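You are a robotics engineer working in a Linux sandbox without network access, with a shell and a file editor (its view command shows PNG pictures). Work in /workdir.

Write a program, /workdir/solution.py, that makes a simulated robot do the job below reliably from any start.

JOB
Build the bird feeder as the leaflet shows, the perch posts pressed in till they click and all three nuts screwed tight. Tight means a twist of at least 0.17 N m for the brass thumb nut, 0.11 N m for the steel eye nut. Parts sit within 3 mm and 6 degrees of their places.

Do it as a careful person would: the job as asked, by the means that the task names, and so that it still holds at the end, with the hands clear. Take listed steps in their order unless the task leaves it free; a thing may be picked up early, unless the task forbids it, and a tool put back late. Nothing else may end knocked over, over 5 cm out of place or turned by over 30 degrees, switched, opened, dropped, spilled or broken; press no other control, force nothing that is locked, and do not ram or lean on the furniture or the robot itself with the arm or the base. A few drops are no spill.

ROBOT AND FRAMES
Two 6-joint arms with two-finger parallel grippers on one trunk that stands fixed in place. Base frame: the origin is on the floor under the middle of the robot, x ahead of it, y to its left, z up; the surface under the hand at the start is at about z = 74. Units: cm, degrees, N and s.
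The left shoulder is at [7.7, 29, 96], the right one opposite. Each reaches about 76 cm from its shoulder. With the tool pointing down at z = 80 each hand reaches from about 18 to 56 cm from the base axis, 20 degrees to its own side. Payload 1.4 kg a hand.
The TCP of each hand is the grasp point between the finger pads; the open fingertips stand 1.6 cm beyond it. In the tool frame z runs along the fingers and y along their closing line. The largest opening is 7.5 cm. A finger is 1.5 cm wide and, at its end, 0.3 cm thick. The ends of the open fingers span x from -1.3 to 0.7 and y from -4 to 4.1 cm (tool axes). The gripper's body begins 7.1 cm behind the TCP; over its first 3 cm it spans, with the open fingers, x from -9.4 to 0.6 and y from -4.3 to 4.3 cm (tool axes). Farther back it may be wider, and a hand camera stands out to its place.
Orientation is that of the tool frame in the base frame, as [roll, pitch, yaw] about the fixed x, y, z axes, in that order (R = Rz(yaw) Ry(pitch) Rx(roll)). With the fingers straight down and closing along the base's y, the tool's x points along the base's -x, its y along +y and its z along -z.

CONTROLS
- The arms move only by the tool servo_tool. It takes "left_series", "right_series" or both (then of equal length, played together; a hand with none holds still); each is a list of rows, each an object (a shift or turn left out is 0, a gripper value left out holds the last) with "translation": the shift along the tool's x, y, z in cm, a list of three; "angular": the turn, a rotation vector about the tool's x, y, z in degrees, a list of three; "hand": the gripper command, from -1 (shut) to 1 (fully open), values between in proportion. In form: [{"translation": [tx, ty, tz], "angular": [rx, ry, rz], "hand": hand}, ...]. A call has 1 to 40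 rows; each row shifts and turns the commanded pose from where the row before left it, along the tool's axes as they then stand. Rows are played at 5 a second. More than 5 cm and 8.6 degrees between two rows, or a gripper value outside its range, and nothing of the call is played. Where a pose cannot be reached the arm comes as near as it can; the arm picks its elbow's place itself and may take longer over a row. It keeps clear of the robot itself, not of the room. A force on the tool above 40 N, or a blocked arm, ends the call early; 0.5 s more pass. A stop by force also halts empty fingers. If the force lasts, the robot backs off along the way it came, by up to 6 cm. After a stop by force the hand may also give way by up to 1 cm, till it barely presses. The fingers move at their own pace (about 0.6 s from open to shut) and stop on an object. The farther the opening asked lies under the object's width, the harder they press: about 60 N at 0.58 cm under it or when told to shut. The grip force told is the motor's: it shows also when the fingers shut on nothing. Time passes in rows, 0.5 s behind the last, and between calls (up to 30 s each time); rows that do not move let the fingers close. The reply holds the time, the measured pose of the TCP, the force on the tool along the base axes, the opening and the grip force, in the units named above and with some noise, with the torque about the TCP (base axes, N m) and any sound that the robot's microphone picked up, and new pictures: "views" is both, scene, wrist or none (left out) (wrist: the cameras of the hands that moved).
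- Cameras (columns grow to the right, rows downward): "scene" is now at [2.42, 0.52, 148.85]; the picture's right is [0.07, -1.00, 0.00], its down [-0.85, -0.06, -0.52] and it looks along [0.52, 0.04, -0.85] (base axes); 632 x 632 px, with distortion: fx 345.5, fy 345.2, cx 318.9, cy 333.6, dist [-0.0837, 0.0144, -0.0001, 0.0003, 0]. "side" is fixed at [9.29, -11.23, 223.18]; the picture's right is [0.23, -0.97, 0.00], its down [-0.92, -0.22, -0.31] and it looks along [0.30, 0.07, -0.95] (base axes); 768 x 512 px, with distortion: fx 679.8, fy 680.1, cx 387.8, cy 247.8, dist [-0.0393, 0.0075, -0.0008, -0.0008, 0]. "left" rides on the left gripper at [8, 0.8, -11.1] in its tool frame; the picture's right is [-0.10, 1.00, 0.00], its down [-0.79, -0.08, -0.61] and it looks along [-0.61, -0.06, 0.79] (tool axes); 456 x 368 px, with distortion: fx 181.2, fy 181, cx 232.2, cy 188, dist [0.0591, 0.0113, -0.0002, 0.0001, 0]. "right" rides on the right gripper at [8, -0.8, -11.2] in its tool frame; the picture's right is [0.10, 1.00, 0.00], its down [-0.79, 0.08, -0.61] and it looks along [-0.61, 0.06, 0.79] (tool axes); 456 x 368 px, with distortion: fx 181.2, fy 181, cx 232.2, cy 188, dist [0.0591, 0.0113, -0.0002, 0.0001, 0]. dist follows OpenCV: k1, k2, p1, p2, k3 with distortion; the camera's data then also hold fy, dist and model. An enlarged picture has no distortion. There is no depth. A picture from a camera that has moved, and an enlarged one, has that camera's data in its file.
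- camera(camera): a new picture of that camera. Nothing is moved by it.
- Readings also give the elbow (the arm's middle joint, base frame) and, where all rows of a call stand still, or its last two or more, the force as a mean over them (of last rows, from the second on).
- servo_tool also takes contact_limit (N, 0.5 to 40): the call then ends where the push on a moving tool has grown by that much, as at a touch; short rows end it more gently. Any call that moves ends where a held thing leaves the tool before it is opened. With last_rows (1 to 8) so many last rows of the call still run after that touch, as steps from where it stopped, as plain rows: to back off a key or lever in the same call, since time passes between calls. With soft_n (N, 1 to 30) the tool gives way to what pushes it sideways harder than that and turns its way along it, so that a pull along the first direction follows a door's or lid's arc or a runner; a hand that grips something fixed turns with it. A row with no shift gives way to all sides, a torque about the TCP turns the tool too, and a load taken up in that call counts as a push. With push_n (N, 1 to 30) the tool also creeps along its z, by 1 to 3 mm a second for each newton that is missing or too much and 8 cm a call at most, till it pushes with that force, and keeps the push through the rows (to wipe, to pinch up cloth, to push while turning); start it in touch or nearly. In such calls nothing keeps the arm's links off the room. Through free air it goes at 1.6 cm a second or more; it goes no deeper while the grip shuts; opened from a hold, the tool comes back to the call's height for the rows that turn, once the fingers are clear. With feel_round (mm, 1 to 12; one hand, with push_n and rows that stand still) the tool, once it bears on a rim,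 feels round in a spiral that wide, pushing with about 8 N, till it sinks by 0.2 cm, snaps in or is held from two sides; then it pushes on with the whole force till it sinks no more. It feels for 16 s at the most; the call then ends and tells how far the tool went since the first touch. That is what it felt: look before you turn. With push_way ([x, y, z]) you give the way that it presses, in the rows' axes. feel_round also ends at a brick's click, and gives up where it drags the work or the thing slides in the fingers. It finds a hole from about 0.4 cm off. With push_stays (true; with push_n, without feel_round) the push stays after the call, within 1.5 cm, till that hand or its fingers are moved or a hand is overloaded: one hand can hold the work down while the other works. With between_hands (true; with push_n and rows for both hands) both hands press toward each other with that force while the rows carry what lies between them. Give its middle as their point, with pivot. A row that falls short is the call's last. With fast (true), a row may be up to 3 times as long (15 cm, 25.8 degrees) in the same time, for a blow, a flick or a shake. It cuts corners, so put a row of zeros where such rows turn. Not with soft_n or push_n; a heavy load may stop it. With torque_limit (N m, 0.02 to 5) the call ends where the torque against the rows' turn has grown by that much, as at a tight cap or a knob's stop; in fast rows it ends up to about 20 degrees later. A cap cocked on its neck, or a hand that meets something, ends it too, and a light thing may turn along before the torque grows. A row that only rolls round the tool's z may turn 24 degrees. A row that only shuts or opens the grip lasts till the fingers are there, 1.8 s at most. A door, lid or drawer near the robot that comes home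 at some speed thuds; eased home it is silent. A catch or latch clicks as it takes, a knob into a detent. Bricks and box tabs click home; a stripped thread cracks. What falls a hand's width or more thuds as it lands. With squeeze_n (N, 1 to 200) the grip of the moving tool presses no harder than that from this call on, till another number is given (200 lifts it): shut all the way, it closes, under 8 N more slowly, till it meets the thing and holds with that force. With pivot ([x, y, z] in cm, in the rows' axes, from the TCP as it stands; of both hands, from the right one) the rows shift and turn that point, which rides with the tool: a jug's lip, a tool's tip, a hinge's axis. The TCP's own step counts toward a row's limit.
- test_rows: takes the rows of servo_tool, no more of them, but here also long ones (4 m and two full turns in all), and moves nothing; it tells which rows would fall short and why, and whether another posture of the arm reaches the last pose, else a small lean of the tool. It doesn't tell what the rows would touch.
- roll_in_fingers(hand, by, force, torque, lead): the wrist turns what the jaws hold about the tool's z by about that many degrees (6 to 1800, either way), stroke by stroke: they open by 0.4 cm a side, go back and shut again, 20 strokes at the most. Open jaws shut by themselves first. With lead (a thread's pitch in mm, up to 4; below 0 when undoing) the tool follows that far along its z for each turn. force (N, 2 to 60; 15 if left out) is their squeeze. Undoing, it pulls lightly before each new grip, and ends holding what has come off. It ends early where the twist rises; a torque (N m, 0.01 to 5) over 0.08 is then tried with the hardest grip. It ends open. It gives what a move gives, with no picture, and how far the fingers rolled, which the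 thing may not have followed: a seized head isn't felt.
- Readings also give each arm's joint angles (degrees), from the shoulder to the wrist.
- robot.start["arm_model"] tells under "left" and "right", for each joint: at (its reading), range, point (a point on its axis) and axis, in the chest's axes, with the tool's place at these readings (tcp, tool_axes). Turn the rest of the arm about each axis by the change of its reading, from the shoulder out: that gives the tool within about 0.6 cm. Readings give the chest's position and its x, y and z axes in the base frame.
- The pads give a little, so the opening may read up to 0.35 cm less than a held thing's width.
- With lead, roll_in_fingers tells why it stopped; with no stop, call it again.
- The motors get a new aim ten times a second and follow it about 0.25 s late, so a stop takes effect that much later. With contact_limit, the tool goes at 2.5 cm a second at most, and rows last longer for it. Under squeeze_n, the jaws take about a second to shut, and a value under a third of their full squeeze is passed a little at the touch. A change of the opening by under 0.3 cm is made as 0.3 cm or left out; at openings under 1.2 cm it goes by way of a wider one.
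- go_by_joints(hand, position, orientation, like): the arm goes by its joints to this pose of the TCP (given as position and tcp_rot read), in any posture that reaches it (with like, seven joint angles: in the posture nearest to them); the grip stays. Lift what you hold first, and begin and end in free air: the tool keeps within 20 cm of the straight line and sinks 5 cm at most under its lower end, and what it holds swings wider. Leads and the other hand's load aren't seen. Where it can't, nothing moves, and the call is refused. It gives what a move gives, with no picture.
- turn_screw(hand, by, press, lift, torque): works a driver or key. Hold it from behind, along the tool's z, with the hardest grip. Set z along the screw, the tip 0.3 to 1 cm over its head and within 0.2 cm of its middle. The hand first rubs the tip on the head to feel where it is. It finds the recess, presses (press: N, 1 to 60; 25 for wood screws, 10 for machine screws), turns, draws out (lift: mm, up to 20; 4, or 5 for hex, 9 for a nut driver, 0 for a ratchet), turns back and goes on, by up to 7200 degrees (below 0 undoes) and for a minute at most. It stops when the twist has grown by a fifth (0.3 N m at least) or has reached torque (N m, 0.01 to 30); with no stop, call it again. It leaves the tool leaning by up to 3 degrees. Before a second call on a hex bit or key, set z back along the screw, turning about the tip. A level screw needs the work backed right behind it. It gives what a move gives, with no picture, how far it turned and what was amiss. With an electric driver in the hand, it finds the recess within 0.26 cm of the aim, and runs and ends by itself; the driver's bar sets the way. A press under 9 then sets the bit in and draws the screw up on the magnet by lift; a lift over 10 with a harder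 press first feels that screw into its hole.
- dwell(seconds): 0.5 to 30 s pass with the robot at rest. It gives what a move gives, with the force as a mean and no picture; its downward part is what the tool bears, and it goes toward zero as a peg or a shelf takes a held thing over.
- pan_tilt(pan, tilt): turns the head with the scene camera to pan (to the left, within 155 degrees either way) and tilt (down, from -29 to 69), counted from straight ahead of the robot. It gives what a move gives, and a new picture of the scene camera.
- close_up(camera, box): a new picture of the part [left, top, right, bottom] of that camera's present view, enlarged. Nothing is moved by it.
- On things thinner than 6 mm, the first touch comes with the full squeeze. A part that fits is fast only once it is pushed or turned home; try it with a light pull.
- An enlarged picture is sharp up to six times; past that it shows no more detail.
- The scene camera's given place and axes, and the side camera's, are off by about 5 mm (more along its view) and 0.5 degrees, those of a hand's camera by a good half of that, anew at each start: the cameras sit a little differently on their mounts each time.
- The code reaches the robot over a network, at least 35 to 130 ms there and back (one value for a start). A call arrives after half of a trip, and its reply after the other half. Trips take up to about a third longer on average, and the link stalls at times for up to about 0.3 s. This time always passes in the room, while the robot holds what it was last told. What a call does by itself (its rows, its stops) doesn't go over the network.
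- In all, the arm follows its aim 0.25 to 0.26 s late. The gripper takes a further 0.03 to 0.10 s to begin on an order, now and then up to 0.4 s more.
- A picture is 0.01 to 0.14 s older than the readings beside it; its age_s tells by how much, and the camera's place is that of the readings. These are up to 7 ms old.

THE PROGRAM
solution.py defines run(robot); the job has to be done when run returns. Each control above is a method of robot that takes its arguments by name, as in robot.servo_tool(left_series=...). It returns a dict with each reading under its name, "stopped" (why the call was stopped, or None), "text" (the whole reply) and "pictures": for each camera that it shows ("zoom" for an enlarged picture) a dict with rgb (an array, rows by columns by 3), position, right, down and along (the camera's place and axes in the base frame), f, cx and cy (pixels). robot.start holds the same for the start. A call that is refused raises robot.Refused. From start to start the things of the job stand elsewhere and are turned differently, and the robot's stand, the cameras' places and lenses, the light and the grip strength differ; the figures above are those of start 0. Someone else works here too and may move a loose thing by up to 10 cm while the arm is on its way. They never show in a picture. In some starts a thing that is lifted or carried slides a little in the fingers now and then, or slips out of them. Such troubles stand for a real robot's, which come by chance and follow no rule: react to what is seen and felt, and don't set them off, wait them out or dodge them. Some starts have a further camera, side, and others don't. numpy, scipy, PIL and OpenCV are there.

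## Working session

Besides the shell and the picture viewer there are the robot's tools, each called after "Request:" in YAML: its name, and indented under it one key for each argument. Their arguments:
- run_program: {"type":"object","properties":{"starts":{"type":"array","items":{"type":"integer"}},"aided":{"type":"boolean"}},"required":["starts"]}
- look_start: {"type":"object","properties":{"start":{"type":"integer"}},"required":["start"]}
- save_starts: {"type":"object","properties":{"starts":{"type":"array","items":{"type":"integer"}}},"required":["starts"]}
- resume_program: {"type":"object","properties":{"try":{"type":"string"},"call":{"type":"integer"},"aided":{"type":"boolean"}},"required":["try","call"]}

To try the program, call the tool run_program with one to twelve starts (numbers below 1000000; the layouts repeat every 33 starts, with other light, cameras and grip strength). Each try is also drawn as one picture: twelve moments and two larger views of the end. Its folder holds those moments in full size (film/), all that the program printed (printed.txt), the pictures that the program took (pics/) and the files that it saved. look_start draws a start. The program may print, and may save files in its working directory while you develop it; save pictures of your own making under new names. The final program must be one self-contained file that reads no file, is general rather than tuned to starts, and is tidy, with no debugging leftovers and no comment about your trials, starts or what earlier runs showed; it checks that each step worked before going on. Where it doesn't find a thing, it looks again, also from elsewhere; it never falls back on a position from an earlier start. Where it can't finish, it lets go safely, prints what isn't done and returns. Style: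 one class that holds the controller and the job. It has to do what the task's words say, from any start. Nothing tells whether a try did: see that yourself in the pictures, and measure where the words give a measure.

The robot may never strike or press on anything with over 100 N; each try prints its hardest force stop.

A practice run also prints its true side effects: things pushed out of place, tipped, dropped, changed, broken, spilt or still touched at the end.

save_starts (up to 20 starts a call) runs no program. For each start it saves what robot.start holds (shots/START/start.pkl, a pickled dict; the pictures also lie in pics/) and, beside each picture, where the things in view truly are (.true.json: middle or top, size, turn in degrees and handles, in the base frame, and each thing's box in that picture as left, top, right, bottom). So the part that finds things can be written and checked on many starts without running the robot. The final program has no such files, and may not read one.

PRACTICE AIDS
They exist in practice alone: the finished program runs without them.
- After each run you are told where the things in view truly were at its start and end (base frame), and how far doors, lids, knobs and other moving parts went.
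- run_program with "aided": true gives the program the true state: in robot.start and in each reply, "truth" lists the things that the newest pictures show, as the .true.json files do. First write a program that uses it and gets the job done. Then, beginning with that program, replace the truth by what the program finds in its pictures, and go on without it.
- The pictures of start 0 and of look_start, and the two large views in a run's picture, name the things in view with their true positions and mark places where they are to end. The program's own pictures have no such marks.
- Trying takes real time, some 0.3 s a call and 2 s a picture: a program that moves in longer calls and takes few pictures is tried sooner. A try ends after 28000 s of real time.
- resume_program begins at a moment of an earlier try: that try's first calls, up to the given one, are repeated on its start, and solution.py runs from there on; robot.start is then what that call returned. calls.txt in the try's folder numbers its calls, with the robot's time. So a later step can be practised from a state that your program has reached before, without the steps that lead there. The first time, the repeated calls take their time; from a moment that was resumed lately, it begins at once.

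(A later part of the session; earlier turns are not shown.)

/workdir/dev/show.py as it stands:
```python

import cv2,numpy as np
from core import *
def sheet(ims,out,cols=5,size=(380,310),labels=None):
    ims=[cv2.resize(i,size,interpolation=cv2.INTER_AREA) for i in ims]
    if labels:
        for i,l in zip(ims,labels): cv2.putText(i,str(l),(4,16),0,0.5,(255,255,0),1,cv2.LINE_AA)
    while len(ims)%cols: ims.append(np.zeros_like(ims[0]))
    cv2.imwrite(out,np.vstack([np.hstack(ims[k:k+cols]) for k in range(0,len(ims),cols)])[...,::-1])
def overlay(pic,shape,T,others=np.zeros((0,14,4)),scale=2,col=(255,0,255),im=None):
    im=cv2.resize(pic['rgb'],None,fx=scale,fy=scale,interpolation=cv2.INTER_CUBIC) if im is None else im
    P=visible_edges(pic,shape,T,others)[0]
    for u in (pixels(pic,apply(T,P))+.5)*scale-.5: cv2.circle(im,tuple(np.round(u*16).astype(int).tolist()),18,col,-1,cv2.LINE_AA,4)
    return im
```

```bash
cd /workdir && wc -l src/*.py && cat dev/rig.py
```

```text
   193 src/00_head.py
   275 src/10_shapes.py
   166 src/15_gripper.py
   171 src/20_fit.py
   103 src/25_find.py
   116 src/27_grips.py
   334 src/30_class.py
   252 src/35_search.py
   101 src/37_watch.py
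   108 src/40_plan.py
   288 src/45_choose.py
   272 src/50_move.py
   320 src/55_fit_in.py
   246 src/60_room.py
   143 src/70_job.py
  3088 total
"""dev wrapper: logging, pictures, snapshots for resume"""
from core import *
import core,sys,pickle,time,os,traceback,glob
from show import overlay
np.set_printoptions(suppress=True,linewidth=200,precision=2)
class Proxy:
    def __init__(s,robot,n=0): s.r=robot; s.n=n; s.start=robot.start; s.Refused=robot.Refused; s.t=robot.start['t']; s.log=open('moves.txt','w',buffering=1); s.w={}; s.w0=time.time()
    def __getattr__(s,k):
        def f(**a):
            w=time.time(); out=getattr(s.r,k)(**a); w=time.time()-w; s.w[k]=s.w.get(k,0)+w; s.n+=1; s.t=out.get('t',s.t)
            if k not in('close_up','test_rows'):
                hs=[h for h in SIDE if h+'_series' in a or a.get('hand')==h]
                s.log.write('%d %.1f (%.1f) %s %s rows%s %s\n'%(s.n,s.t,w,k,{x:v for x,v in a.items() if 'series' not in x},[len(a.get(h+'_series',[])) for h in hs],' '.join('%s p%s F%s M%s w%s f%s'%(h[0],out[h+'_position'],out[h+'_force'],out[h+'_ft_torque'],out[h+'_width'],out[h+'_finger_force']) for h in hs))+''.join('    '+l+'\n' for l in said(out)))
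            return out
        return f
def said(r): return [l for l in r['text'].split('\n') if l and not l.startswith(('left_','right_','chest','head','t:')) and 'joints allow' not in l and 'stops so far' not in l]
class Dev(FeederBuilder):
    k=0; keep=True; most=12; tries=4
    def note(s,*w):
        if w[0]=='fit':
            _,n,p,f=w; s.k+=1
            print('   [%d] %s %s s%.2f n%d part%.2f moved%.2f odd%.0f'%(s.k,p['camera'],n,f['score'],f['count'],f['part'],f['moved'],f.get('odd',0)))
            if s.keep:
                im=p.get('im'); p['im']=overlay(p,s.shape(n),f['pose'],s.screens(p,n),1.5,(255,0,255) if f['score']>0.38 else (255,0,0),im); p.setdefault('k',s.k)
                cv2.imwrite('f%04d.jpg'%p['k'],p['im'][...,::-1])
                if n in s.things and (s.parent[n] in SIDE or s.keep=='all'): pickle.dump(dict(pic={k:p[k] for k in('rgb','f','cx','cy','camera')},view=s.pose(s.eye(p['camera'])),poses={m:s.pose(m) for m in s.things+list(SIDE)},width=dict(s.width),name=n),open('f%04d.pkl'%p['k'],'wb'))
        elif w[0]=='around':
            _,p,sh,f,ap=w; s.k+=1; print('   [%d] %s ALL s%.2f n%d part0.00 moved%.2f odd%.0f'%(s.k,p['camera'],f['score'],f['count'],ap[0],f.get('odd',0)))
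            if s.keep: p['im']=overlay(p,sh,f['pose'],NOTHING,1.5,(0,255,255)); p.setdefault('k',s.k); cv2.imwrite('f%04d.jpg'%p['k'],p['im'][...,::-1])
        elif w[0]=='route':
            if w[1]: print('#%d %.0fs carry'%(s.robot.n,s.robot.t),w[1],'RRT' if not w[2] else 'zmax %.0f'%s.tools_at(s.carrier(w[1]),np.array(w[2]))[:,2,3].max())
        elif w[0]=='snap': s.snap(w[1:])
        elif w[0]=='move': print('#%d %.0fs'%(s.robot.n,s.robot.t),say(w[1]))
        elif w[0]=='setback': print('#%d %.0fs SETBACK'%(s.robot.n,s.robot.t),w[1],[(f.name,f.lineno) for f in traceback.extract_tb(w[1].__traceback__)[1:]] if isinstance(w[1],Trouble) else traceback.format_exc()); s.bad=getattr(s,'bad',0)+1; s.snap('setback'); assert s.bad<s.most and s.setbacks<s.tries,'enough'
        elif w[0]=='offsets':
            if str(w[1])!=getattr(s,'lastoff',''): print('      off',w[1])
            s.lastoff=str(w[1])
        elif w[0]=='hunted':
            M=w[1]; im=M['rgb'].copy(); view=inv(s.pose(s.eye(M['camera'])))
            for n in s.things: overlay(M,s.shape(n),view@s.pose(n),s.screens(M,n),1,im=im)
            cv2.imwrite('hunt%d.jpg'%s.robot.n,im[...,::-1]); print('hunted; missing',[n for n in THINGS if n not in s.things])
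        elif w[0]=='survey':
            M=w[1]; im=M['rgb'].copy(); view=inv(s.pose('scene'))
            for n in s.things: overlay(M,s.shape(n),view@s.pose(n),s.screens(M,n),1,im=im)
            cv2.imwrite('survey%d.jpg'%s.robot.n,cv2.resize(im[im.shape[0]//4:im.shape[0]*4//5],None,fx=.6,fy=.6,interpolation=cv2.INTER_AREA)[...,::-1]); print('missing',[n for n in THINGS if n not in s.things])
        else: print('#%d %.0fs'%(s.robot.n,s.robot.t),*[said({'text':x}) if isinstance(x,str) and '\n' in x else x for x in w])
    def play(s,ways,*a,**k):
        r=super().play(ways,*a,**k)
        if hasattr(s.robot,'log'): s.robot.log.write(''.join('      lag %s %.2f %.2f\n'%(h[0],*apart(s.command[h],s.reading[h])) for h in ways))
        return r
    def snap(s,tag=''):
        d={k:v for k,v in s.__dict__.items() if k!='robot'}
        d['lens']={c:{k:v for k,v in p.items() if k in('rgb','f','cx','cy','dist')} for c,p in s.lens.items()}; d['reply']={k:v for k,v in s.reply.items() if k!='pictures'}
        pickle.dump(d,open('snap%04d.pkl'%s.robot.n,'wb')); print('SNAP',s.robot.n,tag,'t=%.0f wall %.0f cpu %.0f'%(s.robot.t,time.time()-s.robot.w0,time.process_time()),{k:int(v) for k,v in s.robot.w.items()})
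def boot(robot,snap=None):
    sys.stdout=open('out.txt','w',buffering=1)
    if snap is None: return Dev(Proxy(robot))
    b=Dev.__new__(Dev); b.__dict__.update(pickle.load(open(snap,'rb'))); b.robot=Proxy(robot,int(snap[-8:-4])); b.__dict__.setdefault('adrift',set()); b.__dict__.setdefault('mirages',[]); return b
def say(m): return None if m is None else 'MOVE %s %s RELAY cost %.1f w%.1f slant %.0f grasp %s'%(m['name'],m['hand'],m['cost'],m['width'],apart(m['grasp'],m['reach'])[1],m['grasp'][:3,2:].T.ravel()) if m.get('relayed') else 'MOVE %s %s %s cost %.1f w%.1f tilt %.0f slant %.0f to %s grasp at %s'%(m['name'],m['hand'],'fit' if m['goal']['fits'] else 'table',m['cost'],m['width'],180-tilt(m['target']@m['grasp']),apart(m['grasp'],m['reach'])[1],m['target'][:3,3],m['grasp'][:3,3])
```

```bash
cd /workdir && cat src/60_room.py src/70_job.py
```

```text
    # ------------------------------------------------------------ making room

    def loose_parts(self, sort=None):
        return [n for n in self.things if kind(n) in PLACES and n not in self.seat and sort in (None, kind(n))]

    def lanes(self, name, ways):
        """For some ways to drag the floor or the rack: what lies in each lane, and what it costs to clear it."""
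        outline = self.footprint(name, self.pose(name))[:, 0]
        blockers, costs = [[] for _ in ways], np.zeros(len(ways))
        for other in [n for n in self.things if self.parent[n] is None and n != name]:
            footprint = self.footprint(other, self.pose(other))[:, 0]
            needed = min(1.2, gaps_between(outline, footprint)[0] - 0.15)
            for k in np.flatnonzero(gaps_between(outline, footprint, ways[:, :2]) < needed):
                blockers[k].append(other)
                costs[k] += dict(holder=3.5, roof=4, end=4, rail=3.5, bar=3, floor=np.inf, rack=np.inf, leaflet=np.inf).get(kind(other), 2)
        for k, way in enumerate(ways):
            if min(cv2.pointPolygonTest(self.table, (float(x), float(y)), True) for x, y in outline + way[:2]) < -3.5:
                costs[k] = np.inf
        return blockers, costs

    def handle(self, name, way):
        """The best hold to drag the floor or the rack by: on itself, or on a part that stands in it."""
        best, middle = None, self.pose(name)[:3, 3]
        for part in [n for n in self.group(name) if n == name or (kind(n) in ('pan', 'rail', 'end', 'pane') and (n in self.seat or name == 'rack'))]:
            bottom = middle[2] + (HOLLOW[name] if part == name else self.shape(name)['size'][2])
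            G, widths, costs = grasps(part, [ground_under(self.pose(part), bottom)])
            lever = np.abs(np.cross((self.pose(part) @ G)[:, :3, 3] - middle, unit(way))[:, 2])
            move = self.best_hold(part, (G, widths, costs + 0.2 * lever), self.obstacles([name] * (part == name)), True, way)
            if move and (not best or move['cost'] < best['cost']):
                best = move
        return best

    def clear_lane(self, name, way, blockers):
        outline = self.footprint(name, self.pose(name))
        for other in blockers:
            self.set_aside(other, [cv2.convexHull(np.vstack([outline, outline + np.float32(way[:2])]))])

    def drag(self, name, way, blockers=()):
        """Slides the floor or the rack over the table, once the things in its lane are out of the way."""
        goal = self.pose(name)[:3, 3] + way
        self.clear_lane(name, way, blockers)
        move = self.handle(name, way)
        self.note('drag', name, way, move and (move['name'], move['hand'], move['cost']))
        if not move:
            raise Trouble(f'there is no hold on the {name}')
        hand = move['hand']
        self.close_on(move)
        for _ in range(12):
            left, before = (goal - self.pose(name)[:3, 3]) * [1, 1, 0], self.pose(hand)[:3, 3]
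            if np.linalg.norm(left) < 0.8:
                break
            stopped = self.slide(hand, left * min(1, 4 / np.linalg.norm(left)), 0.8)
            self.value[name] = shift(*(self.pose(hand)[:3, 3] - before) * [1, 1, 0]) @ self.value[name]
            self.loosen(name, 0.3 * self.slack(name))
            self.follow(name)
            self.note('dragged', self.pose(name)[:3, 3], heading(self.pose(name)[:2, 0]), self.reply[hand + '_force'])
            self.insist(stopped)
            if np.linalg.norm((goal - self.pose(name)[:3, 3])[:2]) > np.linalg.norm(left) - 0.3:
                break
        self.glide(hand, self.pose(hand))
        self.grip(hand, max(move['opening'], 1.25))
        self.lift(hand)
        self.follow(name)

    def set_aside(self, name, lanes=()):
        """Moves a loose thing to a free spot on the table, off some lanes."""
        hand = self.parent[name] if self.parent[name] in SIDE else None
        if name == 'holder':
            self.home.setdefault(name, self.pose(name))
        for rest in rests(name)[1::-1] if kind(name) == 'post' else self.ways_to_rest(name):
            goal = self.table_goal(name, rest, lanes=lanes)
            target = hand and self.destination(hand, goal)
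            if target is not None:
                return self.put_down(hand, target)
            move = not hand and self.move_to(name, goal)
            if move:
                return self.carry_out(move)
        raise Trouble(f'there is no place to put {name}')

    def ease(self, stand, ways, trouble, rate):
        """Drags the floor or the rack along the way that lessens trouble() most, if one is worth its
        length (at some rate) and the clearing of its lane.  True if it did."""
        self.follow(stand)
        T, (blockers, costs) = self.value[stand], self.lanes(stand, ways)
        costs += 1.5 + rate * np.linalg.norm(ways, axis=1) + self.setbacks * self.rng.random(len(ways))
        least, best = trouble(), None
        for k in np.argsort(costs):
            if costs[k] < least - 5 * rate:
                self.value[stand] = shift(*ways[k] - unit(ways[k])) @ T    # a drag may fall a little short
                cost = costs[k] + trouble()
                self.value[stand] = T
                if cost < least - 2 * rate and self.handle(stand, ways[k]):
                    least, best = cost, k
        if best is not None:
            self.home.update({stand: T} if stand == 'rack' and stand not in self.home else {})
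            self.drag(stand, ways[best], blockers[best])
        return best is not None

    def centre_floor(self):
        """Slides the floor to where both hands reach all of it."""
        def awkward():
            T = self.pose('floor')
            return 0.9 * max(T[0, 3] + 5 * abs(T[0, 0]) - 41, 0) + 0.25 * max(abs(T[1, 3]) - 4, 0)

        self.ease('floor', box(range(0, -30, -1), range(-13, 14, 2), (0,)), awkward, 0.03)

    def bring_floor_in_reach(self, name):
        """Slides the floor if the hands can hardly put a part into it where it stands."""
        def trouble():
            return 2 * min(NO_WAY, *self.placing_costs(name).values())

        if trouble() > 11:
            self.ease('floor', box((0, 3, -3, -6, -9, -13, -17, -21), (0, 4, -4, 8, -8), (0,))[1:], trouble, 0.2)

    def hold_cost(self, name, way=(0, 0, 0), skip=()):
        """The cost of the best hold on a part, were it shifted some way."""
        T = self.value[name]
        self.value[name] = shift(*way) @ T
        hold = self.can_take(name, skip)
        self.value[name] = T
        return hold['cost'] if hold else NO_WAY

    def fingertips_on(self, hand, name, spot):
        """The tool poses within a hand's reach in which its shut fingertips hover over a spot, just clear of a part and the table."""
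        facing = shift(*spot) @ turn(2, heading(spot - [6, 30 * SIDE[hand], 0]) + np.arange(0, 360, 15))
        tools = facing[:, None, None] @ turn(1, np.r_[180:140:-8, 140:112:-2.5])[:, None] @ turn(2, np.arange(0, 360, 15)) @ shift(0.1, 0, -1.5)
        tools = shift(0, 0, self.shape(name)['size'].min() + 1) @ tools[joint_room(self.angles_for(hand, tools)) > 3]
        for _ in range(7 * bool(len(tools))):
            tools[:, 2, 3] -= gripper_gaps(hand, tools, 0, self.solids_at(name, self.pose(name)))[0] - 0.15
        return tools

    def best_rake(self, name):
        """The best way to slide a part toward the middle of the table with the shut fingertips, or None.  They
        had better catch behind an edge than merely press on it."""
        T, shape, best = self.pose(name), self.shape(name), None
        if self.parent[name] or kind(name) in ('pane', 'end'):
            return None
        middle = apply(T, (0, 0, 2.69) if name == 'eye' else shape['middle'])
        ways = turn(2, heading((38 - middle[0], -0.4 * middle[1])) + np.array([0, 30, -30, 55, -55, 80, -80]))[:, :3, 0]
        ways = np.vstack([6 * ways, 3 * ways])
        blockers, costs = self.lanes(name, ways)
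        costs += [0.1 * k + self.hold_cost(name, ways[k], blockers[k]) if cost < np.inf else 0 for k, cost in enumerate(costs)]
        for k, behind, hand in itertools.product(np.argsort(costs)[:4], (0.6, 0.3, 0.1, -0.1, -0.3), SIDE):
            way, limit = ways[k], best['cost'] if best else 2 * NO_WAY
            tools = self.fingertips_on(hand, name, middle - behind * shape['size'].min() * unit(way)) if costs[k] < limit - 2 else []
            if not len(tools):
                continue
            back, gone = UP + 0.6 * unit(way), [name] + blockers[k]
            stages = [self.stances(hand, shift(*off) @ tools[:, None], 0.0, self.obstacles(skip), (0,))
                      for off, skip in ((0 * back, ()), (3 * back, ()), (way / 2, gone), (way, gone))]
            caught = 0.15 - gripper_gaps(hand, shift(*0.7 * unit(way)) @ tools, 0, self.solids_at(name, T))[0]
            extra = 10 * np.clip(0.4 - caught, 0, 0.4) - 5 * min(behind, 0) + self.setbacks * self.rng.random(len(tools))
            found = self.cheapest(costs[k] + extra, stages, limit)
            if found:
                best = dict(hand=hand, cost=found[0], reach=inv(T) @ tools[found[1]], way=way, back=back, blockers=blockers[k])
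        return best

    def rake(self, name, move):
        """Presses the shut fingertips on a part that cannot be taken where it lies, and slides it over the table."""
        hand, planned = move['hand'], self.pose(name)

        def tool(height):
            return shift(*height * move['back']) @ self.pose(name) @ move['reach']

        self.note('rake', name, hand, move['cost'], move['way'], 180 - tilt(tool(0)))
        self.clear_lane(name, move['way'], [n for n in move['blockers'] if kind(n) in PLACES and self.can_take(n)])
        self.park(OTHER[hand])
        self.travel(hand, tool(3), 0)
        self.look_around(hand)
        self.make_sure(hand, name, planned)
        self.insist(self.glide(hand, tool(0.6)))
        self.inspect(hand, name)
        self.home_in(hand, lambda: tool(0.6), 0.2, 3)
        self.insist(self.slide(hand, (tool(0) - self.pose(hand))[:3, 3], 0.2))
        for _ in range(5):
            if self.reply[hand + '_force'][2] > 4 or min(gripper_gaps(hand, self.pose(hand)[None], 0, [])) < 0.25:
                break
            self.insist(self.slide(hand, -0.3 * UP, 0.15))
            self.note('pressed', self.pose(hand)[:3, 3] - tool(0)[:3, 3], self.reply[hand + '_force'])
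        stopped = self.slide(hand, move['way'], 0.4)
        self.note('raked', stopped, self.reply[hand + '_force'])
        self.value[name] = shift(*move['way']) @ self.value[name]
        self.loosen(name, self.slack(name))
        self.lift(hand, 3)
        self.take_stock()

    def make_way(self, name):
        """Helps a part that can hardly be taken: shifts a loose thing beside it, or the rack, or the part
        itself.  True if it did."""
        def trouble(skip=()):
            if kind(name) == 'pane':
                return (self.move_to(name, self.fitting_goal(name), DEAD_END) or dict(cost=NO_WAY))['cost']
            return self.hold_cost(name, skip=skip)

        def trouble_to_rake():
            return (self.best_rake(name) or dict(cost=NO_WAY))['cost']

        def near(other, gap):
            return other in self.things and other != name and gaps_between(outline[:, 0], self.footprint(other, self.pose(other))[:, 0])[0] < gap

        now, outline = trouble(), self.footprint(name, self.pose(name))
        if now < max(6.3 - self.setbacks, 4):
            return False
        for other in self.loose_parts() + ['holder'] if kind(name) != 'pane' else ():
            if near(other, 10) and not self.parent[other] and trouble([other]) + self.hold_cost(other) < now - 2:
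                self.set_aside(other, [cv2.convexHull(np.vstack([outline + np.float32(p) for p in circle(6, corners=8)]))])
                return True
        ways = box((0, -3, -5, -7.5, -10, -13, -16, -19), (0, 3, -3, 6, -6, 10, -10), (0,))[1:]
        if near('rack', 16) and self.ease('rack', ways, trouble, 0.25):
            return True
        move = self.best_rake(name)
        if move and (now == NO_WAY or move['cost'] < now - 1.5 + 3 * self.setbacks):
            self.rake(name, move)
            return True
        return now == NO_WAY and near('rack', 16) and self.ease('rack', ways, trouble_to_rake, 0.25)

    def fetch_from_behind(self):
        """Brings forward the parts that the feeder would bar the hands from, once it stands tall."""
        tall = [solid for sort in ('end', 'roof') for T in PLACES[sort].poses for solid in self.solids_at(sort, self.pose('floor') @ T)]
        gone = self.loose_parts('end') + self.loose_parts('pane')
        for name in [n for n in self.loose_parts() if n not in gone]:
            for _ in range(4):
                later = (self.can_take(name, gone, tall) or dict(cost=NO_WAY))['cost']
                if later < 6 or not self.make_way(name):
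                    break
            if later > 3 and later > self.hold_cost(name) + 2:
                self.set_aside(name)

    def put_back(self):
        """Returns the rack and the holder to where they stood."""
        for name in sorted(self.home, reverse=True):
            way = (self.home[name] - self.pose(name))[:3, 3] * [1, 1, 0]
            if np.linalg.norm(way) < 3.7 and apart(self.home[name], self.pose(name))[1] < 15:
                continue
            if name == 'rack':
                ways = np.array([way - short * unit(way) for short in (0, 1.5, 3)])
                k = next((k for k in range(3) if self.handle(name, ways[k])), 0)
                self.drag(name, ways[k], self.lanes(name, ways)[0][k] and ['holder'])
            else:
                spots = [shift(x, y) @ self.home[name] @ turn(2, a) for x in (0, -1, -2) for y in (0, 1.5, -1.5) for a in (0, 12, -12)]
                room = self.room_map([name], blind=False)
                move = self.move_to(name, self.resting_goal(spots, [np.dot(apart(T, self.home[name]), (1, 0.1)) - 3 * min(self.room_at(room, name, T), 1) for T in spots]))
                if not move:
                    raise Trouble('the holder cannot be put back')
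                self.carry_out(move)

    # ------------------------------------------------------------ the job

    def begin(self):
        """Parks the arms and finds the things from the head."""
        self.insist(self.play({h: self.joint_way(h, [PARK]) for h in SIDE}))
        self.lens['scene'] = self.call('pan_tilt', pan=0, tilt=58)['pictures']['scene']
        self.enter('scene', camera_pose(self.lens['scene']), spread((0.5, 0.5, 0.9), 0.5))
        for _ in range(3):
            picture = self.survey()
            self.learn_table(picture)
            self.search(picture, THINGS)
            self.note('survey', picture)
            if 'floor' in self.things:
                return self.learn_extent(picture)
        raise Trouble('the floor is not to be seen')

    def learn_hands(self):
        """Lets each hand look at the table, which tells the errors of its readings."""
        for hand, s in SIDE.items():
            self.travel(hand, shift(30, 22 * s, 96) @ turn(2, -25 * s) @ turn(1, 165), 7.5)
            self.look_around(hand)
            self.learn_fingers(hand)
            self.look_around(hand)
            self.park(hand)

    def install(self, sort):
        """Takes one more part of a kind into the feeder, if need be by way of the table."""
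        for name in filter(None, map(self.held, SIDE)):
            if self.destination(self.carrier(name), self.fitting_goal(name)) is None and tilt(self.pose(name)) > 45 and sort != 'post':
                self.hand_over(self.carrier(name))
            return self.deliver(name, self.fitting_goal(name))
        if not self.free_places(sort):
            return None
        if not self.loose_parts(sort):
            self.hunt([n for n in THINGS if kind(n) == sort and n not in self.seat])
        names = sorted(self.loose_parts(sort), key=lambda n: (self.parent[n] != 'floor', self.pose(n)[0, 3] * (-1 if sort == 'pane' else 1)))
        self.bring_floor_in_reach(names[0])
        for helps in range(9):
            move = next(filter(None, map(self.plan, names[:1] if sort == 'pane' else names)), None)
            self.note('move', move)
            names = [move['name'] if move else names[0]]
            if (not move or (move['cost'] > 4 and helps < 3)) and self.make_way(names[0]) and names[0] in self.things:
                continue
            if not move or names[0] not in self.things:
                break
            self.carry_out(move)
            if move['goal']['fits']:
                return None
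        raise Trouble(f'{names[0]} cannot be brought to its place')

    def fasten(self, name):
        if name in self.seat:
            (self.press_post if kind(name) == 'post' else self.tighten)(name)

    def get_clear(self, hand):
        """After a setback: frees a hand from what it touches."""
        if not self.held(hand):
            self.grip(hand, self.gap[hand])
        if np.abs(self.angles[hand] - PARK).max() > 3:
            with contextlib.suppress(Trouble):
                self.lift_out(hand)

    def recover(self, keep):
        """Puts things in order after a setback.  A part that is held is put down, unless `keep` is its kind."""
        for hand in SIDE:
            self.get_clear(hand)
        self.take_stock()
        for name in filter(None, map(self.held, SIDE)):
            if kind(name) != keep:
                self.set_aside(name)

    def persist(self, task, *arguments, tries=8):
        """Does a task; after each setback it recovers and tries again."""
        for self.setbacks in range(tries):
            try:
                if self.setbacks:
                    again = task == self.install and (self.setbacks % 2 or arguments == ('pane',))
                    self.recover(arguments[0] if again else None)
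                task(*arguments)
                self.note('snap', task.__name__, arguments)
                return
            except (Trouble, ArithmeticError, LookupError, ValueError, cv2.error) as trouble:
                self.note('setback', trouble)
                last = trouble
        raise Trouble(last)

    def attempt(self, task, *arguments):
        """Does a task that the feeder can do without; if it fails, only puts things in order."""
        try:
            self.persist(task, *arguments, tries=4)
        except Trouble as trouble:
            print('Left undone:', trouble)
            self.persist(self.recover, None)

    def assemble(self):
        """Goes through the leaflet's steps, leaving out what is done."""
        for sort in PLACES:
            if self.free_places(sort) and sort in ('post', 'end'):
                self.attempt(self.centre_floor if sort == 'post' else self.fetch_from_behind)
            for _ in range(2 * len(PLACES[sort].poses)):
                for name in [n for n in self.seat if kind(n) == sort and sort in FASTENED and n not in self.fast]:
                    self.persist(self.fasten, name)
                if self.free_places(sort):
                    self.persist(self.install, sort)
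            if sort == 'thumb' and 'eye' not in self.fast:    # the second nut may have eased the first
                self.persist(self.fasten, next(n for n in self.seat if kind(n) == sort))

    def undone(self):
        """What is still missing of the job, in words."""
        missing = [f'{len(self.free_places(sort))} x {sort} not fitted' for sort in PLACES if self.free_places(sort)]
        return missing + [f'{n} not fastened' for n in self.seat if kind(n) in FASTENED and n not in self.fast]

    def wind_up(self):
        """Sets down what is held and takes both hands away, as far as that can be done."""
        for hand in SIDE:
            with contextlib.suppress(Trouble):
                self.get_clear(hand)
                if self.held(hand):
                    self.set_aside(self.held(hand))
            with contextlib.suppress(Trouble):
                self.park(hand)

    def build(self):
        try:
            self.begin()
            self.persist(self.learn_hands)
            for _ in range(2):
                if self.undone():
                    self.assemble()
                    self.persist(self.take_stock)
        except Trouble as trouble:
            print('Stopped:', trouble)
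        self.wind_up()
        if self.home:
            with contextlib.suppress(Trouble):
                self.attempt(self.put_back)
            self.wind_up()
        print('Not done: ' + '; '.join(self.undone()) if self.undone() else 'The bird feeder is built.')


def run(robot):
    FeederBuilder(robot).build()
```

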